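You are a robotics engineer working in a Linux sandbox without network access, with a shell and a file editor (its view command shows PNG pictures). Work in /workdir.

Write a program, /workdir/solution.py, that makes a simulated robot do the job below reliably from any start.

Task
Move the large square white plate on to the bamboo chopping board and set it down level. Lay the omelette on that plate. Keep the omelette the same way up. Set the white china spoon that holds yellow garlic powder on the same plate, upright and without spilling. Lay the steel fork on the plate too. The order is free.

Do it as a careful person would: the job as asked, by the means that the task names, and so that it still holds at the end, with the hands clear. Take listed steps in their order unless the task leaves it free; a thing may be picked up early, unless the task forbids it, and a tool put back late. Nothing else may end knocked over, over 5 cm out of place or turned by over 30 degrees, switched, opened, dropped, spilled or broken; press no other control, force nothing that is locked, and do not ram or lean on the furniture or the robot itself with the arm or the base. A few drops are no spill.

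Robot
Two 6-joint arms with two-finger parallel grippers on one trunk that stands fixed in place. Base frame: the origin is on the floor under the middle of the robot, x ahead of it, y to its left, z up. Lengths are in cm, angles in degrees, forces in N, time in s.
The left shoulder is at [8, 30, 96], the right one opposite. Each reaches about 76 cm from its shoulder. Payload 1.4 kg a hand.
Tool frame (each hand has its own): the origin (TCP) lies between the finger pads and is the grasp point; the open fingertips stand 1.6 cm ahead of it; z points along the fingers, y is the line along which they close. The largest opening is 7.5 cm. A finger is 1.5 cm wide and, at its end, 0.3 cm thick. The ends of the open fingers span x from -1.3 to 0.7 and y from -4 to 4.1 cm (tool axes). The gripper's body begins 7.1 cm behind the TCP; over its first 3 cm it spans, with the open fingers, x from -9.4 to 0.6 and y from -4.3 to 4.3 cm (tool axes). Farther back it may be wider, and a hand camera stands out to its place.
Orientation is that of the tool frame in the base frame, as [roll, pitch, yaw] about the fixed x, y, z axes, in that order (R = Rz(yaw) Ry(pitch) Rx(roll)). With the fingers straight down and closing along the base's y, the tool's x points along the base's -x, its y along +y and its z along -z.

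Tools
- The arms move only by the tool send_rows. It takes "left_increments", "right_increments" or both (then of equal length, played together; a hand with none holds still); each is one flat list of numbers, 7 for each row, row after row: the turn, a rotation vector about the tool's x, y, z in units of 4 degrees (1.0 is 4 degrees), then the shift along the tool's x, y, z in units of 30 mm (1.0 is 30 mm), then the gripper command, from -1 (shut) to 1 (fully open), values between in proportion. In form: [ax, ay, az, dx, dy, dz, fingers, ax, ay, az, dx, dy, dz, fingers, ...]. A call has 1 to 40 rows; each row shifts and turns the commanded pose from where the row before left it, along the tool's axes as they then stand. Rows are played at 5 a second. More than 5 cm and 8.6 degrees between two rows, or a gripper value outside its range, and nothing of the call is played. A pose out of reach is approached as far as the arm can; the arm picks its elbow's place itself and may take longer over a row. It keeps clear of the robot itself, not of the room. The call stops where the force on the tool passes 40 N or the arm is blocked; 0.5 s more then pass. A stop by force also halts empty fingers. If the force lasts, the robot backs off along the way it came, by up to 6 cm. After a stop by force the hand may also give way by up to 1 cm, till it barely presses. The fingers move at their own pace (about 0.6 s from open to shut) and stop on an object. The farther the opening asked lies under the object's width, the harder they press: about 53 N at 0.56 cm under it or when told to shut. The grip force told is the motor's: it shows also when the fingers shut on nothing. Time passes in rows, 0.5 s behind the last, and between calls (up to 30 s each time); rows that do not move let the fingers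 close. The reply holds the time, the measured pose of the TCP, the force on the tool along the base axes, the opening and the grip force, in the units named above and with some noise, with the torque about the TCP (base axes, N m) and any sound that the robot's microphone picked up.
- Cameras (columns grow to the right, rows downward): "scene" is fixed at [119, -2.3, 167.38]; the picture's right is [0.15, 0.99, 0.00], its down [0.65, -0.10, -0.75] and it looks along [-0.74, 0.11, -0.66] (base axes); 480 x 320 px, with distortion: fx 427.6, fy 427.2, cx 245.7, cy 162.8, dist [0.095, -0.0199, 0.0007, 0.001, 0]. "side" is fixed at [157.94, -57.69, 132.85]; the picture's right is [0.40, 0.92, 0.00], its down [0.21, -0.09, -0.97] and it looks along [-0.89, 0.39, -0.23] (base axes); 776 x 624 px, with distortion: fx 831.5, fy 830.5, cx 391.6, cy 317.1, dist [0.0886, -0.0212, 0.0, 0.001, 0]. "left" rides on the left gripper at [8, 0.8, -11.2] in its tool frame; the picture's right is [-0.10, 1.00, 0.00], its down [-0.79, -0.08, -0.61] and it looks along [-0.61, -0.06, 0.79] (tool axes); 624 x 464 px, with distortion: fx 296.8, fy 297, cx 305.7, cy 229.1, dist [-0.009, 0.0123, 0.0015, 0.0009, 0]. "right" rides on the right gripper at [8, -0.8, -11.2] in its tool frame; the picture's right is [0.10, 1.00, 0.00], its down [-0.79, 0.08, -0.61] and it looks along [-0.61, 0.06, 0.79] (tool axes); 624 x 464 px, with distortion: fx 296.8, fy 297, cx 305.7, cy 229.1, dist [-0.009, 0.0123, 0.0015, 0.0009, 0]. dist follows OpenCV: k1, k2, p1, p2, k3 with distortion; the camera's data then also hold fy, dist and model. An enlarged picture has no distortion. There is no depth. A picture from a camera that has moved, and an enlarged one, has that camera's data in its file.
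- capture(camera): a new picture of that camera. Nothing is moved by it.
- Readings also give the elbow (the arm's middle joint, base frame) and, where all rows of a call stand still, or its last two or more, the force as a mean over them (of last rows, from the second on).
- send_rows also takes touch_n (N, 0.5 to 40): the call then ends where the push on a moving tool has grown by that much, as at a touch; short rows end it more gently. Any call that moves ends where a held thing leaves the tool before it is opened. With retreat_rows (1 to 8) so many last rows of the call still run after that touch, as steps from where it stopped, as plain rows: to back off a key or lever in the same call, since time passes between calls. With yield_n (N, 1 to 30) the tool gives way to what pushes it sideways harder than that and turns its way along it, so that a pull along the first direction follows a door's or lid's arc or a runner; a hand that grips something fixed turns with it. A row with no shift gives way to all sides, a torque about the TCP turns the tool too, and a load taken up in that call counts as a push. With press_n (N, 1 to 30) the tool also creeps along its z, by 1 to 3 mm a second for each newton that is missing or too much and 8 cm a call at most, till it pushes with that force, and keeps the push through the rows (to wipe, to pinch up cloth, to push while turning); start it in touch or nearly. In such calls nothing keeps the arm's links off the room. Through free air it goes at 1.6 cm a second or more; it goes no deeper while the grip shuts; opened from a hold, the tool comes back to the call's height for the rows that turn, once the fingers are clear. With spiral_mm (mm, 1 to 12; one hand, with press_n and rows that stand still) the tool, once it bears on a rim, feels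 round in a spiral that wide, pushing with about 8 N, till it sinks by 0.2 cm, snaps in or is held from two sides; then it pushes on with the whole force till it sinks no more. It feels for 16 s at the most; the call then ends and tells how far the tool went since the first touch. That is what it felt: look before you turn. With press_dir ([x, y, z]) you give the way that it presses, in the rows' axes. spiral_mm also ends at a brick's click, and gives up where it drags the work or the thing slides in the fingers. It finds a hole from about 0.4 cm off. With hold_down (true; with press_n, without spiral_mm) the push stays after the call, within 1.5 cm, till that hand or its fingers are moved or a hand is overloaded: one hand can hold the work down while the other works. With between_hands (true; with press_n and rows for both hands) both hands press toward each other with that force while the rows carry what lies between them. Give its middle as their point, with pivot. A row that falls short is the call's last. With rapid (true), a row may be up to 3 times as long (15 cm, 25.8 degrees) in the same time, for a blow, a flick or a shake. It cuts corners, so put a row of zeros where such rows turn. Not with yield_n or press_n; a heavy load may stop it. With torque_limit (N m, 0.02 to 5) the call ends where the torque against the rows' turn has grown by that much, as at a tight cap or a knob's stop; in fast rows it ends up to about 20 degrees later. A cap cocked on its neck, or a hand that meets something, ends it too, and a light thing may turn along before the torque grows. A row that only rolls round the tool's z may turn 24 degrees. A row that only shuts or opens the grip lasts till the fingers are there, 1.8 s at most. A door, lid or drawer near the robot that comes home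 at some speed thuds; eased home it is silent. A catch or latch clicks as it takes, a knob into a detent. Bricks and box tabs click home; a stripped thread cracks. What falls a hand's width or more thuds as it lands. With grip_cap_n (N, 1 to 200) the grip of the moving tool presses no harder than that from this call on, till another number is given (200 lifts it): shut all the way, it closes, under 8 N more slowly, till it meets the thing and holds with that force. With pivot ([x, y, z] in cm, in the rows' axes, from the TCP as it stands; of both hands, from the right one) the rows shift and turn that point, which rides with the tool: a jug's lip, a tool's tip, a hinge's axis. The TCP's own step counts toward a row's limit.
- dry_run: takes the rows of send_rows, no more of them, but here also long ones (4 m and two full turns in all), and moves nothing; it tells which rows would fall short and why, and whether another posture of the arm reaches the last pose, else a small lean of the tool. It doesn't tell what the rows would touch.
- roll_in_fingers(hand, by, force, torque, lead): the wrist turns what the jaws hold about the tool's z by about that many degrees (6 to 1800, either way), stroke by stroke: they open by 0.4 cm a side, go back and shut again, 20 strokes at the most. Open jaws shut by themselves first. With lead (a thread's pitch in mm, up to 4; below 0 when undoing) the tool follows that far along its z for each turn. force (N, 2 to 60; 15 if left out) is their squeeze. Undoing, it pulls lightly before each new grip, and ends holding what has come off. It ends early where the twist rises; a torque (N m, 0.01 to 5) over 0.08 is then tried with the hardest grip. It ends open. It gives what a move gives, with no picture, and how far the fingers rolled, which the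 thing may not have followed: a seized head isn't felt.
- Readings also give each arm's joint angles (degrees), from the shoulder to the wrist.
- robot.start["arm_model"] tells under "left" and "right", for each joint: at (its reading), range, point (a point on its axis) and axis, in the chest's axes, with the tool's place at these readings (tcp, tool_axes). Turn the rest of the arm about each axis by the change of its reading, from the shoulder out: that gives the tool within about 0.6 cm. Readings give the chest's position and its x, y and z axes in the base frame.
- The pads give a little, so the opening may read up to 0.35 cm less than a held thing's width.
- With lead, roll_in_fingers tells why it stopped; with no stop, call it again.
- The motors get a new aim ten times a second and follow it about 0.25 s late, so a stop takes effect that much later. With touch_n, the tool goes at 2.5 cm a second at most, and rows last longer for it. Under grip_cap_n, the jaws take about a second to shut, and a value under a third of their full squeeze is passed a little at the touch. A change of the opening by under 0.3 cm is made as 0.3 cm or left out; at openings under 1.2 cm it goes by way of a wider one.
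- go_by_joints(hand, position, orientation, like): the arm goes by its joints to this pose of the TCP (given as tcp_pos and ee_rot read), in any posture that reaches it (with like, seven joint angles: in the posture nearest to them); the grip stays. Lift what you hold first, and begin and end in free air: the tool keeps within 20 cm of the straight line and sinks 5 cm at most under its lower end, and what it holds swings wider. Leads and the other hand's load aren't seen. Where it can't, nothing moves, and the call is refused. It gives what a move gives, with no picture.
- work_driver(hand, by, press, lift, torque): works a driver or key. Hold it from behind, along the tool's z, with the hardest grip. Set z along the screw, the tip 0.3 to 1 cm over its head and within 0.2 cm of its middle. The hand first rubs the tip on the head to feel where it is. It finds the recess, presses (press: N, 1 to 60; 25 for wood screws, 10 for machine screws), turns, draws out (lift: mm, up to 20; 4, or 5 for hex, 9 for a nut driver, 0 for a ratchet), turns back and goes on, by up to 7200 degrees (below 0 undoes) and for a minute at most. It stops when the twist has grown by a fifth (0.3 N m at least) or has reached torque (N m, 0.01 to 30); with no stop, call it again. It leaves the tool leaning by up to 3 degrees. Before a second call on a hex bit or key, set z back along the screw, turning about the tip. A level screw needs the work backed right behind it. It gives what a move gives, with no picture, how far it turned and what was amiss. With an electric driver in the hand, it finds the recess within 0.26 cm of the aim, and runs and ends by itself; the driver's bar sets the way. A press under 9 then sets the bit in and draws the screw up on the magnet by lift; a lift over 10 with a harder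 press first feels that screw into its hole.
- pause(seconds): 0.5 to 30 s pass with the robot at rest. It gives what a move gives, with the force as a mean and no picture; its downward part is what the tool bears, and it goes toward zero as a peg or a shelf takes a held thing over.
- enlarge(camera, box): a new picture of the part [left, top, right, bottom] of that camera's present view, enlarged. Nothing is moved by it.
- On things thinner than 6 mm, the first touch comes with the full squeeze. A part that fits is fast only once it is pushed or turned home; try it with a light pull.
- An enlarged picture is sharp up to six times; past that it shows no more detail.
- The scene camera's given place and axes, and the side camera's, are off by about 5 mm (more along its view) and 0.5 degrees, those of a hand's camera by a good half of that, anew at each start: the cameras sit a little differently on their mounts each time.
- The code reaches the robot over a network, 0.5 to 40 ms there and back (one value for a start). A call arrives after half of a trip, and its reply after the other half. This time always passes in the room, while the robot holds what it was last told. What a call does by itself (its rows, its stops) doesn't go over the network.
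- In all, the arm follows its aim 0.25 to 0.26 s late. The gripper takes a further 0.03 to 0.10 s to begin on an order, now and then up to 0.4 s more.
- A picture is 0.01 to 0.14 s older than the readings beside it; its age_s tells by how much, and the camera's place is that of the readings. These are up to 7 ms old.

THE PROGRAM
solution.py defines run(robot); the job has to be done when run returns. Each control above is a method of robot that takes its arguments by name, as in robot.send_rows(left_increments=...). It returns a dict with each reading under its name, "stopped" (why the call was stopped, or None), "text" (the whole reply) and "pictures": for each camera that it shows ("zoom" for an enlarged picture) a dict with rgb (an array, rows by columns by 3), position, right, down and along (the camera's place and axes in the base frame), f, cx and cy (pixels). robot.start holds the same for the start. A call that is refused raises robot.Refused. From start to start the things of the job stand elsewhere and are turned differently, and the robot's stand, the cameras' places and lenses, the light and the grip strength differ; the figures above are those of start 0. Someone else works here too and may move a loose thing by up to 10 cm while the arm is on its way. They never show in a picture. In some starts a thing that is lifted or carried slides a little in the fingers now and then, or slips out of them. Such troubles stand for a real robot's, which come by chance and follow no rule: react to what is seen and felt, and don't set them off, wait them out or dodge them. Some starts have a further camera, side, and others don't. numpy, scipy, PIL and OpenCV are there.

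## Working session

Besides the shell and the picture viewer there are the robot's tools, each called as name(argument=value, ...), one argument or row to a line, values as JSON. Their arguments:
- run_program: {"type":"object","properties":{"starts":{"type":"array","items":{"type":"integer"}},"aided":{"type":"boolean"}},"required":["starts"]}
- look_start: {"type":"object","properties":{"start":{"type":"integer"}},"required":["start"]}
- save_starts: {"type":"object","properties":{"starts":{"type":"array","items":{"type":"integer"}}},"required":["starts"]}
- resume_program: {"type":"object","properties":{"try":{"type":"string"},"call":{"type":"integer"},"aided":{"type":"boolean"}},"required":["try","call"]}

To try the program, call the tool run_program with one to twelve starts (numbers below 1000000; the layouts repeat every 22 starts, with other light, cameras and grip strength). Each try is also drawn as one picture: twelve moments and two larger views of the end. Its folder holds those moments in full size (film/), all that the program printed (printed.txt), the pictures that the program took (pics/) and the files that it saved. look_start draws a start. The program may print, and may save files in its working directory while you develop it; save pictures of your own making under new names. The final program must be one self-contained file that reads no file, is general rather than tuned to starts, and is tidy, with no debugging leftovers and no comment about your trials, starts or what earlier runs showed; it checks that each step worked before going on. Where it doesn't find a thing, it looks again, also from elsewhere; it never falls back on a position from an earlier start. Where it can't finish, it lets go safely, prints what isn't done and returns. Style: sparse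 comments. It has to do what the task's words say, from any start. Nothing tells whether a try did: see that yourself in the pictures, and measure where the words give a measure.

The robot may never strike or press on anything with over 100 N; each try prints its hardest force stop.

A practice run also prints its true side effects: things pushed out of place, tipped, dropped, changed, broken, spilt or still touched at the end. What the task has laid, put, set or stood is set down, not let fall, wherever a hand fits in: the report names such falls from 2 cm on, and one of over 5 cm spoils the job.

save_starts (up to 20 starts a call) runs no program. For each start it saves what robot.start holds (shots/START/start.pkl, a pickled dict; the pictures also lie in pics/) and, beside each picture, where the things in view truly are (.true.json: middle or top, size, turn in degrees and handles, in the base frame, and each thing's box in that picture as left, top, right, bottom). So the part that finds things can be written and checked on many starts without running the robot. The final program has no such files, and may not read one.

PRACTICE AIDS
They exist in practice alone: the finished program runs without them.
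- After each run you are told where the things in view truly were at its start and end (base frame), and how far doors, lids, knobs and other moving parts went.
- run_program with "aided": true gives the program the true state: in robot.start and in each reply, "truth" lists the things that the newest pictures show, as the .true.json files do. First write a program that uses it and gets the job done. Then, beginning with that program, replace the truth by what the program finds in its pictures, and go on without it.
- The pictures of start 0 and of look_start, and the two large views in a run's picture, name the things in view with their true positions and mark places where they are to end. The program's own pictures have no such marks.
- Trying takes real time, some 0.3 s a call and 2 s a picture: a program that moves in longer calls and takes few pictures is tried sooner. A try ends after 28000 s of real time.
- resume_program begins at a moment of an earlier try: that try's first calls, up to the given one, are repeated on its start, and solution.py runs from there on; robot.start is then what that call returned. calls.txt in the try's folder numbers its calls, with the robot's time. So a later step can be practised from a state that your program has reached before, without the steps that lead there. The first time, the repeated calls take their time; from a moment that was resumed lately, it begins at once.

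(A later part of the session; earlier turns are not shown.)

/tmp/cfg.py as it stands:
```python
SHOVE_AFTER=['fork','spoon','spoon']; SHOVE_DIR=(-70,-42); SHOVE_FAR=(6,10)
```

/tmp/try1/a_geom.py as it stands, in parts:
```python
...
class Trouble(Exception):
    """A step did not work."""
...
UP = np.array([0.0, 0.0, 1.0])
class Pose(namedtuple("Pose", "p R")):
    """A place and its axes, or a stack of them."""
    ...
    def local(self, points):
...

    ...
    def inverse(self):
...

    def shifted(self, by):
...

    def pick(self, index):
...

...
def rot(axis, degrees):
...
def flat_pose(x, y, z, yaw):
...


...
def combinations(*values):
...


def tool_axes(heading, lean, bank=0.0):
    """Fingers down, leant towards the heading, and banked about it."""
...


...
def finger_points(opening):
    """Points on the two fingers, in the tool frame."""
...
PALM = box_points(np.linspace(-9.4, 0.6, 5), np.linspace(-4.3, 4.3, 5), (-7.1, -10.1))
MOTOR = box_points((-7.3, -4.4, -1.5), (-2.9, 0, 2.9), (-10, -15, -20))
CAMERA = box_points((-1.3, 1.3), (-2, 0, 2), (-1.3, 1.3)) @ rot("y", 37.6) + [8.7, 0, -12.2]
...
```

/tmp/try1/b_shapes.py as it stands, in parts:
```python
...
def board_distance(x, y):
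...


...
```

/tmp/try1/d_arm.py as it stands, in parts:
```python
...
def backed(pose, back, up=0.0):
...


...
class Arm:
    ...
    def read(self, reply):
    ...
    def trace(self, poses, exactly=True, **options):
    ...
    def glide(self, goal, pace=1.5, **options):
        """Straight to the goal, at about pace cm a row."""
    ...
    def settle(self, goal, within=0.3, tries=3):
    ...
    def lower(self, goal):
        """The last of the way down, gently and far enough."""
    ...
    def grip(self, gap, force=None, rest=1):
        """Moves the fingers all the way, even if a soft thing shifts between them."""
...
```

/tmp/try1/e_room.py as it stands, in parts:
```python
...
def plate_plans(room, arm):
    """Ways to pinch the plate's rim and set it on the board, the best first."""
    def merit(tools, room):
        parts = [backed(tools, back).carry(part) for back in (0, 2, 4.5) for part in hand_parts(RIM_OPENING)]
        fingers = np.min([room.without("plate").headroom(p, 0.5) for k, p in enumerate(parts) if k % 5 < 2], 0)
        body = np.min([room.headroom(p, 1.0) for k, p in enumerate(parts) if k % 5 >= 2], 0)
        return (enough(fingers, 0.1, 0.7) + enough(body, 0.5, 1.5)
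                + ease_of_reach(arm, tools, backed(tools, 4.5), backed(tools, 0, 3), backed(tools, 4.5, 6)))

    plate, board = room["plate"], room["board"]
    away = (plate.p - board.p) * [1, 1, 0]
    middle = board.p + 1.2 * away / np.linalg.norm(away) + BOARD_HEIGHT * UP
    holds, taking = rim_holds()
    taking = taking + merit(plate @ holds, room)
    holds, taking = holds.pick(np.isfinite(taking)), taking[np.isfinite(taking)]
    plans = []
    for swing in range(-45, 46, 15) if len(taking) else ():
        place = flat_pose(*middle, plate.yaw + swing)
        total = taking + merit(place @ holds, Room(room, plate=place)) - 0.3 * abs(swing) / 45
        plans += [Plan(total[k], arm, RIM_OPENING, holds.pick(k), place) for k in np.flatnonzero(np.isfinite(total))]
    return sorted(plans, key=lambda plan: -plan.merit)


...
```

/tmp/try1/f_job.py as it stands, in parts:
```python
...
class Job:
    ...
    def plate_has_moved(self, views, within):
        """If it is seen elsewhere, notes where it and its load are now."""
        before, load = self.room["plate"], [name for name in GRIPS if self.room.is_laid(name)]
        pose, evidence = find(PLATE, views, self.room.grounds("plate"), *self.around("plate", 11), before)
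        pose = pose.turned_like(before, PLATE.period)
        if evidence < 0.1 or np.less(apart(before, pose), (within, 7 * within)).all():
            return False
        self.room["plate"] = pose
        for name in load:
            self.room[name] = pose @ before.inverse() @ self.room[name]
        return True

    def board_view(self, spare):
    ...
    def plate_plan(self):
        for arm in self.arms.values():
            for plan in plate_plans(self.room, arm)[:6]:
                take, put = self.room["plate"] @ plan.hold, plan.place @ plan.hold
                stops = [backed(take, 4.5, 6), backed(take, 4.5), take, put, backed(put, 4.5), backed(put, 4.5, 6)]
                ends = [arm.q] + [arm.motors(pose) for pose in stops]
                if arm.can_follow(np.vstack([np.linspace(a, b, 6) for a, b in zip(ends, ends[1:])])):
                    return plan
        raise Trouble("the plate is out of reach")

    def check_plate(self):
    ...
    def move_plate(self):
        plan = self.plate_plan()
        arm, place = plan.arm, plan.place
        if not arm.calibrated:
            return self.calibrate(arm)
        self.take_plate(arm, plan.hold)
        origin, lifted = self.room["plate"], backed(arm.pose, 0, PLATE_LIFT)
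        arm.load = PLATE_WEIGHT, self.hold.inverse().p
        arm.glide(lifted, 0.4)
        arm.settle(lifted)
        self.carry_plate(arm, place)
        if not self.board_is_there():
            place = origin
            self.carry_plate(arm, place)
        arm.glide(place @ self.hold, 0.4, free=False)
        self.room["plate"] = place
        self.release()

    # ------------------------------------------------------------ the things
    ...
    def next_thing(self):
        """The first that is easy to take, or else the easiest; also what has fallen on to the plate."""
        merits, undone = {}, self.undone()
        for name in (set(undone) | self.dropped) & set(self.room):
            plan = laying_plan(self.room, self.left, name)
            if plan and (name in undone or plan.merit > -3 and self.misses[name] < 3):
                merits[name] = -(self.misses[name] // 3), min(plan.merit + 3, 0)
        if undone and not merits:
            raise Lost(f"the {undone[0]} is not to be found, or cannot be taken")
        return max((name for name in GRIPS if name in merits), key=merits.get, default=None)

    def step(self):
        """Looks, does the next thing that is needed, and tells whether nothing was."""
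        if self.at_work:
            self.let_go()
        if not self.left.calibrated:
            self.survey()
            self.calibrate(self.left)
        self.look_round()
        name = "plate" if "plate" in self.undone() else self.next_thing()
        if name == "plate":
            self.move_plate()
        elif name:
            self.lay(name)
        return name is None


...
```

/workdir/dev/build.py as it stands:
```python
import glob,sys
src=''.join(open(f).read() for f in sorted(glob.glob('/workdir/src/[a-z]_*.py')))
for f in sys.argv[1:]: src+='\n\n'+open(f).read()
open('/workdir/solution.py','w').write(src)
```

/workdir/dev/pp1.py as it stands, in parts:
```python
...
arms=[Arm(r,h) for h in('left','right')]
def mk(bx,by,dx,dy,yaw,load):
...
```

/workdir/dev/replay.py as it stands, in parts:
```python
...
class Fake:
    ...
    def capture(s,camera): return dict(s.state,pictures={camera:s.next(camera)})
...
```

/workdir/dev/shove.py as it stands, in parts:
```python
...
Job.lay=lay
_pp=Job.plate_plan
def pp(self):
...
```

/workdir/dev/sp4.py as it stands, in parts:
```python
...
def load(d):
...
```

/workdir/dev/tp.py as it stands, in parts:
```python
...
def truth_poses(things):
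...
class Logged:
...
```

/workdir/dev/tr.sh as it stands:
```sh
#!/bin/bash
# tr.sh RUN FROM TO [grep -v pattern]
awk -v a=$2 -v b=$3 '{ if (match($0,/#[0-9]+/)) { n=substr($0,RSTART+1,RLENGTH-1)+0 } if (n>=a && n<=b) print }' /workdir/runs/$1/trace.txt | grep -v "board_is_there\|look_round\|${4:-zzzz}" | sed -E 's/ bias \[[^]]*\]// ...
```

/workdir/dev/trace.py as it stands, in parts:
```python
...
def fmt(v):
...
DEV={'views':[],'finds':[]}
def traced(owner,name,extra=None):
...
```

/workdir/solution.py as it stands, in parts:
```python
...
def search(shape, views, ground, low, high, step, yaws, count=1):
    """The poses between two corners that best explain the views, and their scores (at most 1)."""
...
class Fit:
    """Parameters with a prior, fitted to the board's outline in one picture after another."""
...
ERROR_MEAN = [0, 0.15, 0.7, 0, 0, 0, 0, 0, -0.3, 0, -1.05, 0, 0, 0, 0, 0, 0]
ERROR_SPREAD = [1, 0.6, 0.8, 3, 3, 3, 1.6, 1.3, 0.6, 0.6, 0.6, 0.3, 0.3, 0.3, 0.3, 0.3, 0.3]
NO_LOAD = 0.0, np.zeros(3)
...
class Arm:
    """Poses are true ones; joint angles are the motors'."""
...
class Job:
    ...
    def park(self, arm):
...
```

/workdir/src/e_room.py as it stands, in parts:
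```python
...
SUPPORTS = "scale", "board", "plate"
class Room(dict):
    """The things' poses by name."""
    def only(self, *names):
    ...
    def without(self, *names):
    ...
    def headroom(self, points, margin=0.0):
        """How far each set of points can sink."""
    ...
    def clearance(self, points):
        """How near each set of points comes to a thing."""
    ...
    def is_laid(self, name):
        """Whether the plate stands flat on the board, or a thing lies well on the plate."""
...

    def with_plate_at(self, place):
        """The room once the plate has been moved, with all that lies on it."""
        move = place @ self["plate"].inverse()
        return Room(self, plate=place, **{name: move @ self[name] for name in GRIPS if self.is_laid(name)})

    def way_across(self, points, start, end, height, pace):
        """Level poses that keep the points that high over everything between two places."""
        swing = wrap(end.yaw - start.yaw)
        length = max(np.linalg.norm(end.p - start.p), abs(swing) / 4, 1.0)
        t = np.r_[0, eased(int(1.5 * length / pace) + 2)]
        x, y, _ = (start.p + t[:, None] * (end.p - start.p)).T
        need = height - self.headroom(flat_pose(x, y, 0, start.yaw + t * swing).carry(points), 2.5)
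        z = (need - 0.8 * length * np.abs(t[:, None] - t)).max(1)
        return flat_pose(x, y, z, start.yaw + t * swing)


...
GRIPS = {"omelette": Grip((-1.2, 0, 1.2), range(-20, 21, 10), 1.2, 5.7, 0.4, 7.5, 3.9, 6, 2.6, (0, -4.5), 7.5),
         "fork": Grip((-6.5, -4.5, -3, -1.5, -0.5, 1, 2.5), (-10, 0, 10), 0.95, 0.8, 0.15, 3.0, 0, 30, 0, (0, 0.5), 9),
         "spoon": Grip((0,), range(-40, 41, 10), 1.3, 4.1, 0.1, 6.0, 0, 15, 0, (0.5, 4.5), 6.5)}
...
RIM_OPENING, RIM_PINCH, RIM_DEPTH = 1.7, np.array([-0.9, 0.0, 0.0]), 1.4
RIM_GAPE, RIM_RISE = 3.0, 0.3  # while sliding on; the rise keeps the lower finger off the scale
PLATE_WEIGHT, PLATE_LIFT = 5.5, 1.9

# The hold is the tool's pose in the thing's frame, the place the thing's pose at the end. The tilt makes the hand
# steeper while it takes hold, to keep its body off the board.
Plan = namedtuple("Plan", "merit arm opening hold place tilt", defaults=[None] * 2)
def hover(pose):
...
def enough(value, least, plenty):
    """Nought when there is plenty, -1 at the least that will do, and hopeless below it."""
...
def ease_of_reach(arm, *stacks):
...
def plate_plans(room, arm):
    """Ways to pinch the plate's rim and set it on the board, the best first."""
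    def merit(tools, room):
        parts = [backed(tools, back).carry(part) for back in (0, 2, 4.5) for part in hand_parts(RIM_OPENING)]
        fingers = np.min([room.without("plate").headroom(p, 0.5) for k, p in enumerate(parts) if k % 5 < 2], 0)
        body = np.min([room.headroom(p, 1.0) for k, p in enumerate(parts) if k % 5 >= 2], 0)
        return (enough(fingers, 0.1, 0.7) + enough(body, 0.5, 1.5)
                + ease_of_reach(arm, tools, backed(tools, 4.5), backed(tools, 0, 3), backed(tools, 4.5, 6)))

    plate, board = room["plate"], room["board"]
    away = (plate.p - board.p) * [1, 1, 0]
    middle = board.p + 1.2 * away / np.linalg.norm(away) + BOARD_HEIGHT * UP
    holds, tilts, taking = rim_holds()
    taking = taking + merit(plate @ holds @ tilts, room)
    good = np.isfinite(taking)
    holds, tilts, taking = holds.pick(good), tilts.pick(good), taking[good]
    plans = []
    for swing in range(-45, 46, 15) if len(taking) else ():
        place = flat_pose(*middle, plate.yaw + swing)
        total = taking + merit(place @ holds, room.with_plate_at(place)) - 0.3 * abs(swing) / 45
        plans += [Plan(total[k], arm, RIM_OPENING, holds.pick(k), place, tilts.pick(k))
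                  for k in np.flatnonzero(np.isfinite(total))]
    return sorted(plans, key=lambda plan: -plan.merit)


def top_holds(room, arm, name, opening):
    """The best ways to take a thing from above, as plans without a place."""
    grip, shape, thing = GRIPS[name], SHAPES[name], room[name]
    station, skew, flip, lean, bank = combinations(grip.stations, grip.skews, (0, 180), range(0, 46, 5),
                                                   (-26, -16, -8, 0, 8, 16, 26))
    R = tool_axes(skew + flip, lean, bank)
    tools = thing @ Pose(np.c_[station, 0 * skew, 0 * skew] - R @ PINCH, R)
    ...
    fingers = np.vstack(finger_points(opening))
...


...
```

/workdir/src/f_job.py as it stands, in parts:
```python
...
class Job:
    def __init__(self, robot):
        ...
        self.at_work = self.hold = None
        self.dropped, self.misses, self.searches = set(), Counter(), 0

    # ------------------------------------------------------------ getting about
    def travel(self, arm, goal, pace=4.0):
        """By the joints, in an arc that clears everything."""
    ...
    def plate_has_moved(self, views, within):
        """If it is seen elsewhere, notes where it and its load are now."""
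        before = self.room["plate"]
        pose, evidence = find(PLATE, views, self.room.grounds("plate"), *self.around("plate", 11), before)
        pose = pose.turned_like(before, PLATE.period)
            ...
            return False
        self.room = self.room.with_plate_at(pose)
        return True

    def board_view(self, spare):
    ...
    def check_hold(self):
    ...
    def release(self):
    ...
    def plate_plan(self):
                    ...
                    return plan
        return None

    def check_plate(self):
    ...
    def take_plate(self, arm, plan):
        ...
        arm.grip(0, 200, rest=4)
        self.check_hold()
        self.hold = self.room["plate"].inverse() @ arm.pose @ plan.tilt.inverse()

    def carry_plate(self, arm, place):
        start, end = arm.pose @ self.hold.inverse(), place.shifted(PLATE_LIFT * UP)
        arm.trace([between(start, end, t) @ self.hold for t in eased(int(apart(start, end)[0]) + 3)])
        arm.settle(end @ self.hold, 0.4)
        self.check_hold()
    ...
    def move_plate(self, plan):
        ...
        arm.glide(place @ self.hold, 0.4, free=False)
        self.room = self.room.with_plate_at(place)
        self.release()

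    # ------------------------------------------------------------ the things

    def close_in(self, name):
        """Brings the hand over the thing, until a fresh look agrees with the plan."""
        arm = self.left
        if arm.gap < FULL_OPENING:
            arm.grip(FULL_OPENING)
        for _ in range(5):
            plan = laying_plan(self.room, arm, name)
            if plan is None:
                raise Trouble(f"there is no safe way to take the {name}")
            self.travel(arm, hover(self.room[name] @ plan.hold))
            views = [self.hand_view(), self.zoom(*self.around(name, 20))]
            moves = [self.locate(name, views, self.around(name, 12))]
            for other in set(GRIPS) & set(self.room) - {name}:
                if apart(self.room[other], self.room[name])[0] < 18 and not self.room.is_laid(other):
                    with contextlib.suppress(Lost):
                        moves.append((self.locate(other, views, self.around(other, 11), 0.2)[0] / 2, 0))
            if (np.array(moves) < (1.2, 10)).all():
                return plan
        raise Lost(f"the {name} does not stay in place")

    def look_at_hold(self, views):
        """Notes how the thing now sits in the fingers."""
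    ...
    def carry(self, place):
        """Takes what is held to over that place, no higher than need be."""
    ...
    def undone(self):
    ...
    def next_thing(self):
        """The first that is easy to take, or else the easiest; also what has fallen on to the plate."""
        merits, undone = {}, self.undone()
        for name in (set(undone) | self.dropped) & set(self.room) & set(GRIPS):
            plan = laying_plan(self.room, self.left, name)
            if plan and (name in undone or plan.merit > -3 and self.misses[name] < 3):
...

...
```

```bash
cd /workdir; cp -r src /tmp/src_056; cp /tmp/src_049/e_room.py /tmp/src_049/f_job.py src/; python3 - <<'E'
p='src/e_room.py'; s=open(p).read()
def rep(a,b):
    global s
    assert s.count(a)==1,a
    s=s.replace(a,b)
rep('''PLATE_WEIGHT, PLATE_LIFT = 5.5, 1.9
''','''PLATE_WEIGHT, PLATE_LIFT = 5.5, 1.9
FINGERTIPS, SLIDING_PRESS = np.array([0.0, 0.0, 1.6]), 6.0
''')
rep('''        total = taking + merit(place @ holds, Room(room, plate=place)) - 0.3 * abs(swing) / 45
''','''        total = taking + merit(place @ holds, room.with_plate_at(place)) - 0.3 * abs(swing) / 45
''')
rep('''    def way_across(self''','''    def with_plate_at(self, place):
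        """The room once the plate has been moved, with all that lies on it."""
        move = place @ self["plate"].inverse()
        return Room(self, plate=place, **{name: move @ self[name] for name in GRIPS if self.is_laid(name)})

    def way_across(self''')
rep('''def top_holds(room''','''def sliding_plan(room, arm):
    """Where to put the fingertips on a plate that stands off the board's middle, to draw it there."""
    plate, way = room["plate"], (room["board"].p - room["plate"].p) * [1, 1, 0]
    aside, radius, heading, lean = combinations(range(-50, 51, 10), (5.5, 7.5, 9), range(-70, 31, 20), (15, 30, 45))
    spots = plate.p + rot("z", aside) @ way * (radius / np.linalg.norm(way))[:, None]
    tools = Pose(spots - tool_axes(heading, lean) @ FINGERTIPS, tool_axes(heading, lean))
    fingers = np.vstack(finger_points(RIM_OPENING))
    tools = tools.shifted(-room.only("plate").headroom(tools.carry(fingers))[:, None] * UP)
    ends = tools, tools.shifted(way)
    merit = (ease_of_reach(arm, *ends, *map(hover, ends), backed(ends[1], 4.5, 6))
             + 2 * enough(room.without(*SUPPORTS).clearance(tools.carry(fingers)), 0.4, 1.5)
             + enough(room.clearance(tools.carry(np.vstack([PALM, MOTOR, CAMERA]))), 1.0, 2.5)
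             - (aside / 40) ** 2 - 0.15 * np.abs(radius - 7.5) - 0.3 * lean / 45)
    if board_distance(*room["board"].local(plate.p)[:2]) > 1.0 or np.isinf(merit.max()):
        return None
    return Plan(merit.max(), arm, RIM_OPENING, plate.inverse() @ tools.pick(merit.argmax()), plate.shifted(way))


def top_holds(room''')
open(p,'w').write(s)

p='src/f_job.py'; s=open(p).read()
rep('''        before, load = self.room["plate"], [name for name in GRIPS if self.room.is_laid(name)]
''','''        before = self.room["plate"]
''')
rep('''        self.room["plate"] = pose
        for name in load:
            self.room[name] = pose @ before.inverse() @ self.room[name]
        return True
''','''        self.room = self.room.with_plate_at(pose)
        return True
''')
rep('''        raise Trouble("the plate is out of reach")
''','''        return None
''')
rep('''        self.check_hold()
        self.room["plate"] = end

    def move_plate(self):
        plan = self.plate_plan()
        arm, place = plan.arm, plan.place
''','''        self.check_hold()
        self.room = self.room.with_plate_at(end)

    def move_plate(self, plan):
        arm, place = plan.arm, plan.place
''')
rep('''        self.room["plate"] = place
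        self.release()
''','''        self.room = self.room.with_plate_at(place)
        self.release()

    def slide_plate(self, plan):
        arm, touch, goal = plan.arm, self.room["plate"] @ plan.hold, plan.place @ plan.hold
        arm.grip(plan.opening)
        self.travel(arm, hover(touch))
        self.check_plate()
        self.slides += 1
        self.at_work = arm, "plate"
        arm.lower(touch)
        arm.load = -SLIDING_PRESS, FINGERTIPS
        arm.trace([touch] * 3, free=False)
        arm.glide(goal, 0.4, free=False)
        arm.settle(goal, 0.8, tries=2)
        self.room = self.room.with_plate_at(plan.place)
        self.release()

    def see_to_plate(self):
        """Slides it if it is on the board already, or else lifts it; tells whether either could be tried."""
        if self.slides < 4 and (plan := sliding_plan(self.room, self.left)):
            self.slide_plate(plan)
        elif plan := self.plate_plan():
            self.move_plate(plan)
        return plan is not None
''')
rep('''        self.dropped, self.misses, self.searches = set(), Counter(), 0
''','''        self.dropped, self.misses, self.searches, self.slides = set(), Counter(), 0, 0
''')
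rep('''        for name in (set(undone) | self.dropped) & set(self.room):
''','''        for name in (set(undone) | self.dropped) & set(self.room) & set(GRIPS):
''')
rep('''        name = "plate" if "plate" in self.undone() else self.next_thing()
        if name == "plate":
            self.move_plate()
        elif name:
''','''        if "plate" in self.undone() and self.see_to_plate():
            return False
        name = self.next_thing()
        if name:
''')
open(p,'w').write(s)
E
cat > dev/pp3.py <<'E'
import sys
exec(open('dev/pp1.py').read().split("if __name__")[0])
for flip in(0,180):
  for bx,by in((49,13),(54,18),(54,3)):
    print('board',bx,by,'spoon flip',flip)
    for dx in range(-9,10,3):
        line=''
        for yaw in(-25,0,25):
            for dy in range(-11,10,2):
                room=mk(bx,by,dx,dy,yaw,('omelette','fork','spoon')); room['spoon']=room['spoon']@flat_pose(0,0,0,flip)
                if np.hypot(dx,dy+1.2)>10.3: line+=' '; continue
                if room.is_laid('plate'): line+='o'; continue
                p=sliding_plan(room,arms[0])
                line+=str(min(9,int(-p.merit*2))) if p else 'L' if plate_plans(room,arms[0]) else '-'
            line+='  |'
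        print(f'{dx:3}',line,flush=True)
E
time python3 dev/pp3.py src
```

```text
board 49 13 spoon flip 0
 -9    22223     |   11232     |   22223     |
 -6  1112oo332   | 1111oo222   | 1112oo234   |
 -3 00011oo222   |11111oo223   |00011oo243   |
  0 00000oo3333  |00000oo3333  |11111oo2222  |
  3 00011oo122   |00000oo111   |00000oo011   |
  6  1110oo111   | 0001oo011   | 0000oo001   |
  9    00000     |   11000     |   00110     |
board 54 18 spoon flip 0
 -9    22334     |   11344     |   23444     |
 -6  1112oo332   | 1111oo354   | 1113oo545   |
 -3 00011oo222   |11111oo254   |11111oo543   |
  0 00000oo3333  |00000oo2222  |11111oo2222  |
  3 00011oo111   |00000oo111   |10000oo011   |
  6  1110oo111   | 0001oo011   | 0000oo000   |
  9    00000     |   11000     |   00110     |
board 54 3 spoon flip 0
 -9    22346     |   11346     |   23455     |
 -6  1112oo69L   | 1111ooLLL   | 1113oo655   |
 -3 00011ooLLL   |11111ooL65   |11111oo644   |
  0 00000oo4444  |10000oo4444  |11111oo2222  |
  3 00111oo122   |00000oo112   |10000oo111   |
  6  1110oo111   | 0011oo111   | 0000oo001   |
  9    00001     |   11110     |   00110     |
board 49 13 spoon flip 180
 -9    11111     |   00001     |   00123     |
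 -6  1111oo122   | 1100oo222   | 0000oo234   |
 -3 11111oo222   |11110oo223   |00000oo243   |
  0 11111oo3333  |11111oo3333  |11111oo2222  |
  3 22221oo122   |11123oo111   |00001oo011   |
  6  1110oo111   | 2221oo011   | 0112oo001   |
  9    00000     |   11000     |   22210     |
board 54 18 spoon flip 180
 -9    22211     |   11112     |   01123     |
 -6  1112oo122   | 1111oo344   | 1000oo455   |
 -3 11111oo222   |11111oo254   |11110oo543   |
  0 11111oo3333  |11111oo2222  |11111oo2222  |
  3 22221oo111   |11123oo111   |11111oo011   |
  6  1110oo111   | 2221oo011   | 1112oo000   |
  9    00000     |   11000     |   23210     |
board 54 3 spoon flip 180
 -9    22223     |   11112     |   01123     |
 -6  1112oo354   | 1111oo348   | 1000oo485   |
 -3 11111oo86L   |11111oo565   |11110oo644   |
  0 11111oo4444  |11111oo4444  |11111oo2222  |
  3 22221oo122   |11123oo112   |11101oo111   |
  6  2110oo111   | 2221oo111   | 1112oo001   |
  9    00001     |   21110     |   22210     |
real	1m24.129s
user	1m12.205s
sys	0m7.546s
```

```bash
cd /workdir; python3 - <<'E'
s=open('dev/shove.py').read().split("_pp=Job.plate_plan")[0]
s+='''
_sp=Job.slide_plate
def sp(self,p):
    print(f"#{DEV['robot'].n} SLIDE m={p.merit:.2f} {fmt(p)}")
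    _sp(self,p)
    t=DEV['robot'].truth; b=t['bamboo chopping board']; q=t['square dinner plate']
    print(f"#{DEV['robot'].n} SLID !! m={p.merit:.1f}",np.subtract(q['centre'],b['centre']),q['yaw'],q['tilt'])
Job.slide_plate=sp
'''
open('dev/shove.py','w').write(s)
E
echo "SHOVE_AFTER=['omelette','fork','spoon','spoon']; SHOVE_DIR=(-80,-40); SHOVE_FAR=(6.5,10)" > /tmp/cfg.py; python3 dev/build.py dev/tp.py dev/trace.py /tmp/cfg.py dev/shove.py; python3 -c "exec(open('solution.py').read())"
```

```text
(no output)
```

run_program(
  starts=[535,523,529,531],
  aided=true,
)

```text
start 535: the program ran to its end; ended at 506 s after 301 calls; force stops 0; side effects: none; picture: runs/057_start535/film.png
truly, at the start (base frame, cm): square dinner plate middle [50.0, -12.0, 93.1], turned -90.0 degrees; chopping board top [50.7, 10.5, 91.7], turned 0.0 degrees; omelette middle [46.5, 33.0, 91.0]; china garlic spoon middle [52.1, 29.6, 91.4], turned -136.0 degrees; fork middle [41.3, 41.4, 91.1], turned 177.0 degrees; bamboo chopping board middle [49.0, 13.0, 90.9], turned 0.0 degrees; kitchen scale tare button middle [39.4, -17.5, 91.9], slid to -0.0 (shut 0.0, open 0.2); kitchen scale middle [48.0, -12.0, 90.9], turned -90.0 degrees
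truly, at the end (base frame, cm): square dinner plate middle [49.7, 12.1, 93.0], turned -80.0 degrees; chopping board top [50.7, 10.6, 91.7], turned 0.0 degrees; omelette middle [49.6, 7.7, 93.5]; china garlic spoon middle [52.8, 16.3, 93.9], turned 168.0 degrees; fork middle [50.2, 12.9, 94.1], turned 159.0 degrees; kitchen scale tare button middle [39.4, -17.5, 91.9], slid to -0.0 (shut 0.0, open 0.2); bamboo chopping board middle [49.0, 13.0, 90.9], turned 0.0 degrees
truly, parts that move: kitchen scale tare button slides from 0 (shut) to 2 (open) mm: -0 at the start, -0 to -0 on the way, -0 at the end; top right island drawer slides from 0 (shut) to 475 (open) mm: 0 at the start, 0 to 0 on the way, 0 at the end; second right island drawer slides from 0 (shut) to 475 (open) mm: 0 at the start, 0 to 0 on the way, 0 at the end; island cupboard door turns from 0 (shut) to 108 (open) degrees: 0 at the start, 0 to 0 on the way, 0 at the end
#100 SHOVE !! after omelette [ 3.7 -8.6  2.1] -89.0 0
#130 SLID !! m=-0.2 [ 3.6 -7.3  2.1] -86.0 0
#162 SLID !! m=-0.2 [ 2.9 -4.9  2.1] -82.0 0
#183 SLID !! m=-0.2 [ 2.9 -4.8  2.1] -81.0 0
#204 SLID !! m=-0.2 [ 2.8 -4.4  2.1] -80.0 0
real 1209

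start 523: the program ran to its end; ended at 353 s after 191 calls; force stops 0; side effects: none; picture: runs/057_start523/film.png
truly, at the start (base frame, cm): square dinner plate middle [55.0, -7.0, 93.1], turned -90.0 degrees; chopping board top [55.7, 15.5, 91.7], turned 0.0 degrees; omelette middle [51.5, 38.0, 91.0]; china garlic spoon middle [56.2, 46.8, 91.4], turned -156.0 degrees; fork middle [42.8, 50.3, 91.1], turned -95.0 degrees; kitchen scale tare button middle [44.4, -12.5, 91.9], slid to -0.0 (shut 0.0, open 0.2); bamboo chopping board middle [54.0, 18.0, 90.9], turned 0.0 degrees; kitchen scale middle [53.0, -7.0, 90.9], turned -90.0 degrees; top right island drawer middle [62.7, -13.0, 77.9], slid to 0.0 (shut 0.0, open 47.5); island cupboard door middle [42.9, 44.9, 51.0], turned to 0.0 degrees (shut 0.0, open 108.0); second right island drawer middle [62.7, -13.0, 63.5], slid to 0.0 (shut 0.0, open 47.5)
truly, at the end (base frame, cm): square dinner plate middle [56.5, 15.1, 93.0], turned -83.0 degrees; chopping board top [55.7, 15.5, 91.7], turned 0.0 degrees; omelette middle [55.1, 11.0, 93.5]; china garlic spoon middle [58.6, 19.4, 93.9], turned 167.0 degrees; fork middle [57.3, 15.8, 94.1], turned 170.0 degrees; bamboo chopping board middle [54.0, 18.0, 90.9], turned 0.0 degrees
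truly, parts that move: kitchen scale tare button slides from 0 (shut) to 2 (open) mm: -0 at the start, -0 to -0 on the way, -0 at the end; top right island drawer slides from 0 (shut) to 475 (open) mm: 0 at the start, 0 to 0 on the way, 0 at the end; island cupboard door turns from 0 (shut) to 108 (open) degrees: 0 at the start, 0 to 0 on the way, 0 at the end; second right island drawer slides from 0 (shut) to 475 (open) mm: 0 at the start, 0 to 0 on the way, 0 at the end
#165 SHOVE !! after spoon [ 5.3 -6.5  2.1] -83.0 0
#184 SLID !! m=-0.2 [ 2.5 -2.9  2.1] -83.0 0
real 882

start 529: the program ran to its end; ended at 566 s after 337 calls; force stops 0; side effects: none; picture: runs/057_start529/film.png
truly, at the start (base frame, cm): square dinner plate middle [55.0, -22.0, 93.1], turned -90.0 degrees; chopping board top [55.7, 0.5, 91.7], turned 0.0 degrees; omelette middle [51.5, 23.0, 91.0]; china garlic spoon middle [58.8, 29.0, 91.4], turned 113.0 degrees; fork middle [41.5, 28.7, 91.1], turned -78.0 degrees; kitchen scale middle [53.0, -22.0, 90.9], turned -90.0 degrees; top right island drawer middle [62.7, -28.0, 77.9], slid to 0.0 (shut 0.0, open 47.5); bamboo chopping board middle [54.0, 3.0, 90.9], turned 0.0 degrees; island cupboard door middle [42.9, 29.9, 51.0], turned to 0.0 degrees (shut 0.0, open 108.0); second right island drawer middle [62.7, -28.0, 63.5], slid to 0.0 (shut 0.0, open 47.5)
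truly, at the end (base frame, cm): square dinner plate middle [58.7, -4.7, 93.0], turned -73.0 degrees; chopping board top [55.7, 0.6, 91.7], turned 0.0 degrees; omelette middle [56.0, -8.2, 93.6]; china garlic spoon middle [62.5, -1.0, 93.9], turned 158.0 degrees; fork middle [58.6, -3.6, 94.0], turned -26.0 degrees; kitchen scale tare button middle [44.4, -27.5, 91.9], slid to -0.0 (shut 0.0, open 0.2); kitchen scale middle [53.0, -22.0, 90.9], turned -90.0 degrees
truly, parts that move: top right island drawer slides from 0 (shut) to 475 (open) mm: 0 at the start, 0 to 0 on the way, 0 at the end; island cupboard door turns from 0 (shut) to 108 (open) degrees: 0 at the start, 0 to 0 on the way, 0 at the end; second right island drawer slides from 0 (shut) to 475 (open) mm: 0 at the start, 0 to 0 on the way, 0 at the end; kitchen scale tare button slides from 0 (shut) to 2 (open) mm: -0 at the start, -0 to -0 on the way, -0 at the end
 be taken
#332 next_thing . !! Lost the plate is not to be found, or cannot be taken
#337 next_thing . !! Lost the plate is not to be found, or cannot be taken
Not done: the plate is not on the board (the plate is not to be found, or cannot be taken)
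real 1373

start 531: the program ran to its end; ended at 406 s after 237 calls; force stops 0; side effects: none; picture: runs/057_start531/film.png
truly, at the start (base frame, cm): square dinner plate middle [55.0, -7.0, 93.1], turned -90.0 degrees; chopping board top [55.7, 15.5, 91.7], turned 0.0 degrees; omelette middle [51.5, 38.0, 91.0]; china garlic spoon middle [62.0, 39.9, 91.4], turned -90.0 degrees; fork middle [43.0, 42.0, 91.1], turned -90.0 degrees; kitchen scale tare button middle [44.4, -12.5, 91.9], slid to -0.0 (shut 0.0, open 0.2); bamboo chopping board middle [54.0, 18.0, 90.9], turned 0.0 degrees; kitchen scale middle [53.0, -7.0, 90.9], turned -90.0 degrees; top right island drawer middle [62.7, -13.0, 77.9], slid to 0.0 (shut 0.0, open 47.5); island cupboard door middle [42.9, 44.9, 51.0], turned to 0.0 degrees (shut 0.0, open 108.0); second right island drawer middle [62.7, -13.0, 63.5], slid to 0.0 (shut 0.0, open 47.5)
truly, at the end (base frame, cm): square dinner plate middle [55.5, 15.9, 93.0], turned -91.0 degrees; chopping board top [55.7, 15.5, 91.7], turned 0.0 degrees; omelette middle [53.5, 11.9, 93.5]; china garlic spoon middle [55.7, 19.9, 93.9], turned -17.0 degrees; fork middle [56.2, 15.8, 94.0], turned 164.0 degrees; bamboo chopping board middle [54.0, 18.0, 90.9], turned 0.0 degrees; kitchen scale tare button middle [44.4, -12.5, 91.9], slid to -0.0 (shut 0.0, open 0.2)
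truly, parts that move: kitchen scale tare button slides from 0 (shut) to 2 (open) mm: -0 at the start, -0 to -0 on the way, -0 at the end; top right island drawer slides from 0 (shut) to 475 (open) mm: 0 at the start, 0 to 0 on the way, 0 at the end; island cupboard door turns from 0 (shut) to 108 (open) degrees: 0 at the start, 0 to 0 on the way, 0 at the end; second right island drawer slides from 0 (shut) to 475 (open) mm: 0 at the start, 0 to 0 on the way, 0 at the end
#145 lay . spoon !! Lost the spoon is not in the fingers
#190 SHOVE !! after spoon [ 3.8 -6.4  2.1] -90.0 0
#209 SLID !! m=-0.5 [ 1.9 -4.8  2.1] -95.0 0
#230 SLID !! m=-0.5 [ 1.5 -2.1  2.1] -91.0 0
real 1065
```

```bash
cd /workdir; W=150 dev/tr.sh 057_start535 100 130 "omelette\|fork\|spoon"; echo ======; W=150 dev/tr.sh 057_start523 165 184 "omelette\|fork\|spoon"; grep -n "SLID\|SHOVE" runs/057_start529/trace.txt | cut -c1-170; python3 - <<'E'
import pickle
L=pickle.load(open('/workdir/runs/057_start523/calls.pkl','rb'))
for i in range(174,184):
    n,k,r=L[i]
    if n=='send_rows': print(i+1,len(k['left_increments'])//7,r['left_tcp_pos'],r['left_ee_rot'],r['left_wrist_force'])
E
```

```text
#101 find plate 1v (52.83 6.24 91.80 y82) score 0.18 off [0.19 0.9 0.1 ] -9
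#105 SLIDE m=-0.20 plan m=-0.20 lean=30 bank=0 hold=(-4.86 6.71 3.45 y138) place=(48.93 13.94 91.80 y-8)
#106 grip (1.7,) o=1.65 f=0.1 z=104.98
#108 travel miss [-0. 0.24 0.17] [ 0.3 -0.1 0.7] z=101.01 F=[-8.5, 3.1, -4.0] o=1.65
#109 find plate 1v (52.53 5.44 91.80 y-2) score 0.35 off [-0.11 0.1 0.1 ] -3
#109 plate_has_moved . . 0.80 -> True
#111 travel miss [ 0.13 -0.12 -0.2 ] [-0.2 -0.3 -0.4] z=104.80 F=[1.1, 0.0, 1.9] o=1.65
#112 find plate 1v (52.63 5.54 91.80 y1) score 0.61 off [-0.01 0.2 0.1 ] -0
#116 SLIDE m=-0.20 plan m=-0.20 lean=30 bank=0 hold=(-3.46 7.51 3.46 y129) place=(48.93 13.94 91.80 y1)
#117 grip (1.7,) o=1.65 f=0.1 z=104.78
#119 travel miss [ 0.01 -0.14 -0.05] [ 0.2 -0.2 -0. ] z=100.81 F=[-4.6, 1.8, -3.0] o=1.65
#120 find plate 1v (52.63 5.54 91.80 y1) score 0.39 off [-0.01 0.2 0.1 ] -0
#120 plate_has_moved . . 0.80 -> False
#121 glide miss [0.11 0.35 0.24] [-0.1 -0.1 0.1] z=96.20 F=[1.9, -0.4, 3.6] o=1.65
#122 glide miss [0.02 0.16 0.08] [-0.2 0. 0.1] z=95.34 F=[-0.3, 0.7, 0.9] o=1.65
#122 lower miss [0.02 0.16 0.08] [-0.2 0. 0.1] z=95.34 F=[-0.3, 0.7, 0.9] o=1.65
 TRUE #124 plate [52.6, 5.7, 93.0] yaw -86.0 tilt 0
#124 glide miss [-1.75 0.05 -1.79] [ 0.7 4.9 -0.1] z=93.47 F=[-0.9, -0.1, 1.6] o=1.65
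#126 settle miss [-0.56 0.08 -0.91] [ 0.6 2.4 -0.1] z=94.35 F=[-1.1, -0.8, -1.5] o=1.65
#128 grip (1.7,) o=1.65 f=0.1 z=94.33
#129 glide miss [ 0.01 -0.05 -0.25] [0.1 0.6 0. ] z=98.05 F=[-0.7, -1.3, -2.7] o=1.65
#130 glide miss [-0. -0.11 0.03] [ 0. 0. -0.1] z=104.33 F=[-4.0, -1.5, -3.2] o=1.65
#130 SLID !! m=-0.2 [ 3.6 -7.3 2.1] -86.0 0
======
#166 find plate 1v (59.24 11.55 91.80 y7) score 0.52 off [0.05 0. 0.1 ] -0
#170 SLIDE m=-0.20 plan m=-0.20 lean=30 bank=0 hold=(-4.84 6.53 3.51 y163) place=(53.88 18.05 91.80 y7)
#171 grip (1.7,) o=1.71 f=0.1 z=105.20
#173 travel miss [-0.09 -0.06 0.03] [-0. -0.1 0.4] z=100.95 F=[-6.9, 2.9, -4.2] o=1.71
#174 find plate 1v (59.14 11.55 91.80 y8) score 0.51 off [-0.05 0. 0.1 ] 1
#174 plate_has_moved . . 0.80 -> False
#175 glide miss [-0.05 -0.02 -0.11] [-0. 0.3 0.2] z=95.90 F=[-2.7, 0.7, 0.2] o=1.71
#176 glide miss [ 0.04 -0.05 -0.25] [-0.2 0.1 -0. ] z=95.07 F=[5.5, -1.9, 1.7] o=1.68
#176 lower miss [ 0.04 -0.05 -0.25] [-0.2 0.1 -0. ] z=95.07 F=[5.5, -1.9, 1.7] o=1.68
 TRUE #178 plate [57.7, 13.6, 93.0] yaw -83.0 tilt 0
#178 glide miss [ 1.58 -2.24 0.31] [-3.4 -3.4 -2.5] z=95.63 F=[5.5, -4.1, 4.3] o=1.68
 TRUE #180 plate [56.5, 15.1, 93.0] yaw -83.0 tilt 0
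#180 settle miss [ 0.37 -0.52 0.32] [-1.3 -1.1 -0.5] z=95.64 F=[4.4, -3.3, 5.4] o=1.68
#182 grip (1.7,) o=1.68 f=0.1 z=95.75
#183 glide miss [-0.03 -0.11 -0.35] [-0.1 0.3 -0.1] z=99.22 F=[-0.2, -1.0, -2.6] o=1.71
#184 glide miss [-0.18 0.14 -0.03] [-0.2 0.1 0.2] z=105.54 F=[-4.3, 0.7, -2.8] o=1.71
#184 SLID !! m=-0.2 [ 2.5 -2.9 2.1] -83.0 0
217:#167 SHOVE !! after spoon [ 4.7 -7.7  2.1] -73.0 0
227:#176 SLIDE m=-0.36 plan m=-0.36 lean=45 bank=0 hold=(-0.65 8.61 3.21 y93) place=(54.41 3.11 91.80 y17)
244:#190 SLID !! m=-0.4 [ 4.7 -7.7  2.1] -73.0 0
258:#205 SLIDE m=-0.36 plan m=-0.36 lean=45 bank=0 hold=(-0.65 8.61 3.21 y93) place=(54.41 3.11 91.80 y17)
271:#219 SLID !! m=-0.4 [ 4.7 -7.7  2.1] -73.0 0
285:#234 SLIDE m=-0.36 plan m=-0.36 lean=45 bank=0 hold=(-0.65 8.61 3.21 y93) place=(54.41 3.11 91.80 y17)
299:#248 SLID !! m=-0.4 [ 4.7 -7.7  2.1] -73.0 0
313:#263 SLIDE m=-0.36 plan m=-0.36 lean=45 bank=0 hold=(-0.65 8.61 3.21 y93) place=(54.41 3.11 91.80 y17)
328:#277 SLID !! m=-0.4 [ 4.7 -7.7  2.1] -73.0 0
175 11 [53.78, 17.21, 95.72] [-179.8, 28.5, 169.1] [-2.7, 0.7, 0.2]
176 5 [53.87, 17.17, 94.88] [-179.7, 28.8, 168.9] [5.5, -1.9, 1.7]
177 4 [53.68, 17.11, 94.77] [-179.7, 28.2, 168.9] [-1.5, -0.4, 4.6]
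178 24 [50.14, 21.7, 95.28] [-176.8, 32.5, 168.3] [5.5, -4.1, 4.3]
179 2 [50.09, 21.72, 95.28] [-176.8, 32.5, 168.4] [3.6, -4.6, 5.2]
180 2 [48.92, 23.41, 95.31] [-178.7, 29.8, 169.2] [4.4, -3.3, 5.4]
181 3 [49.17, 23.18, 95.49] [-178.3, 30.7, 169.0] [2.0, -0.5, -0.1]
182 3 [49.17, 23.19, 95.49] [-178.3, 30.7, 169.0] [2.0, -0.8, 0.9]
183 8 [46.86, 23.84, 98.95] [-178.1, 30.4, 169.3] [-0.2, -1.0, -2.6]
184 7 [46.69, 23.9, 105.27] [-178.1, 30.6, 169.3] [-4.3, 0.7, -2.8]
```

```bash
cd /workdir; cat > dev/probe_slide.py <<'E'
def run(robot):
    R=Logged(robot); DEV['robot']=R
    class S: pass
    s=S(); s.start=dict(START); job=Job.__new__(Job); job.robot=R
    r=robot.pause(seconds=0.5)
    arm=Arm.__new__(Arm); arm.robot,arm.hand=R,'left'; arm.read(r); arm.aim,arm.bias,arm.gap=arm.reading,np.zeros(6),3.0
    arm.errors=Fit(ERROR_MEAN,ERROR_SPREAD); arm.errors.x=np.array(XERR); arm.load=NO_LOAD; arm.calibrated=True
    job.left=arm; job.arms={'left':arm}; job.at_work=job.hold=None; job.slides=0; job.check_plate=lambda:None
    global SLIDING_PRESS
    for press in PRESSES:
        SLIDING_PRESS=press
        R.capture(camera='scene'); T=truth_poses(list(R.truth.values())); G=flat_pose(*GOFF,0,0)
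        job.room=Room({k:G@v for k,v in T.items()}); job.room['plate'].p[2]=91.8
        before=T['plate'].p
        plan=sliding_plan(job.room,arm); job.slide_plate(plan); job.park(arm)
        R.capture(camera='scene'); T=truth_poses(list(R.truth.values()))
        print('RESULT',press,fmt(plan),(before-T['board'].p)[:2],'->',(T['plate'].p-T['board'].p)[:2],T['board'].p)
        if np.hypot(*(T['plate'].p-T['board'].p)[:2])<2.5: break
E
cat > dev/mkprobe.py <<'E'
import sys,re,numpy as np
t=open(f'runs/{sys.argv[1]}/trace.txt').read()
x=np.array(re.search(r'calibrate left \[([^\]]*)\]',t)[1].split(),float)
m=re.findall(r'find plate 1v \((\S+) (\S+) \S+ \S+\) score (\S+) off \[\s*(\S+)\s+(\S+)',t)[0]
tr=re.search(r'SLIDE .*place=\((\S+) (\S+)',t); b={'529':(54,3),'535':(49,13),'523':(54,18),'531':(54,18)}[sys.argv[1][-3:]]
print(f"XERR={x.tolist()}; GOFF={(float(tr[1])-b[0],float(tr[2])-b[1])}; START={{}}; PRESSES={sys.argv[2]}")
E
python3 - <<'E'
p='src/e_room.py'; s=open(p).read()
s=s.replace("aside, radius, heading, lean = combinations(range(-50, 51, 10), (5.5, 7.5, 9), range(-70, 31, 20), (15, 30, 45))","aside, radius, heading, lean = combinations(range(-50, 51, 10), (6, 7), range(-70, 31, 20), (15, 30, 45))")
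s=s.replace("""    fingers = np.vstack(finger_points(RIM_OPENING))
    tools = tools.shifted(-room.only("plate").headroom(tools.carry(fingers))[:, None] * UP)
""","""    fingers = np.vstack(finger_points(RIM_OPENING))
    tools = tools.shifted(-room.only("plate").headroom(tools.carry(np.vstack(finger_points(0))))[:, None] * UP)
""")
s=s.replace("- 0.15 * np.abs(radius - 7.5)","- 0.3 * (radius - 6)")
s=s.replace("return Plan(merit.max(), arm, RIM_OPENING, plate.inverse()","return Plan(merit.max(), arm, 0, plate.inverse()")
open(p,'w').write(s)
E
python3 dev/mkprobe.py 057_start529 "(9,12,16,20)" > /tmp/cfg.py; cat /tmp/cfg.py; python3 dev/build.py dev/tp.py dev/trace.py /tmp/cfg.py dev/probe_slide.py; sed -i "s/^traced(Arm,'grip'.*//; s/^for n in ('move_plate'.*//; s/^traced(Job,'travel'.*//" solution.py; sed -n 160,170p runs/057_start529/calls.txt
```

```text
XERR=[-0.8, 1.12, 1.01, 0.29, -2.46, -1.67, 0.86, 0.09, -0.09, -0.1, -1.91, -0.08, 0.05, 0.36, -0.06, -0.17, -0.12]; GOFF=(0.4099999999999966, 0.10999999999999988); START={}; PRESSES=(9,12,16,20)
160 312.1 s send_rows
161 314.0 s send_rows
162 319.0 s send_rows
163 320.1 s send_rows
164 322.1 s send_rows
165 322.1 s dry_run
166 327.1 s send_rows
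167 327.1 s enlarge
168 327.2 s enlarge
169 327.8 s enlarge
170 327.8 s enlarge
```

resume_program(
  try="057_start529",
  call=167,
  aided=true,
)

```text
start 529: the program crashed; ended at 328 s after 2 calls; force stops 0; side effects: none; picture: runs/058_start529/film.png
truly, at the start (base frame, cm): square dinner plate middle [55.0, -22.0, 93.1], turned -90.0 degrees; chopping board top [55.7, 0.5, 91.7], turned 0.0 degrees; omelette middle [51.5, 23.0, 91.0]; china garlic spoon middle [58.8, 29.0, 91.4], turned 113.0 degrees; fork middle [41.5, 28.7, 91.1], turned -78.0 degrees; kitchen scale middle [53.0, -22.0, 90.9], turned -90.0 degrees; top right island drawer middle [62.7, -28.0, 77.9], slid to 0.0 (shut 0.0, open 47.5); bamboo chopping board middle [54.0, 3.0, 90.9], turned 0.0 degrees; island cupboard door middle [42.9, 29.9, 51.0], turned to 0.0 degrees (shut 0.0, open 108.0); second right island drawer middle [62.7, -28.0, 63.5], slid to 0.0 (shut 0.0, open 47.5)
truly, at the end (base frame, cm): square dinner plate middle [58.7, -4.7, 93.0], turned -73.0 degrees; chopping board top [55.7, 0.5, 91.7], turned 0.0 degrees; omelette middle [56.0, -8.4, 93.6]; china garlic spoon middle [62.6, -1.1, 93.9], turned 158.0 degrees; fork middle [58.7, -3.7, 94.1], turned -27.0 degrees; kitchen scale tare button middle [44.4, -27.5, 91.9], slid to -0.0 (shut 0.0, open 0.2); kitchen scale middle [53.0, -22.0, 90.9], turned -90.0 degrees
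truly, parts that move: top right island drawer slides from 0 (shut) to 475 (open) mm: 0 at the start, 0 to 0 on the way, 0 at the end; island cupboard door turns from 0 (shut) to 108 (open) degrees: 0 at the start, 0 to 0 on the way, 0 at the end; second right island drawer slides from 0 (shut) to 475 (open) mm: 0 at the start, 0 to 0 on the way, 0 at the end; kitchen scale tare button slides from 0 (shut) to 2 (open) mm: -0 at the start, -0 to -0 on the way, -0 at the end
Traceback (most recent call last):
  File "solution.py", line 1662, in run
    plan=sliding_plan(job.room,arm); job.slide_plate(plan); job.park(arm)
  File "solution.py", line 1002, in sliding_plan
    plate, way = room["plate"], (room["board"].p - room["plate"].p) * [1, 1, 0]
                                 ~~~~^^^^^^^^^
KeyError: 'board'
```

```bash
cd /workdir; sed -i "s/T=truth_poses(list(R.truth.values()))/T={'board':flat_pose(*BOARDXY,90,0),**truth_poses(list(R.truth.values()))}/g" dev/probe_slide.py; sed -i 's/START={{}};/START={{}}; BOARDXY={b};/' dev/mkprobe.py
cat > dev/mkp.sh <<'E'
python3 dev/mkprobe.py $1 "$2" > /tmp/cfg.py; python3 dev/build.py dev/tp.py dev/trace.py /tmp/cfg.py dev/probe_slide.py; sed -i "s/^traced(Arm,'grip'.*//; s/^for n in ('move_plate'.*//; s/^traced(Job,'travel'.*//" solution.py
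E
bash dev/mkp.sh 057_start529 "(9,12,16,20)"
```

```text
(no output)
```

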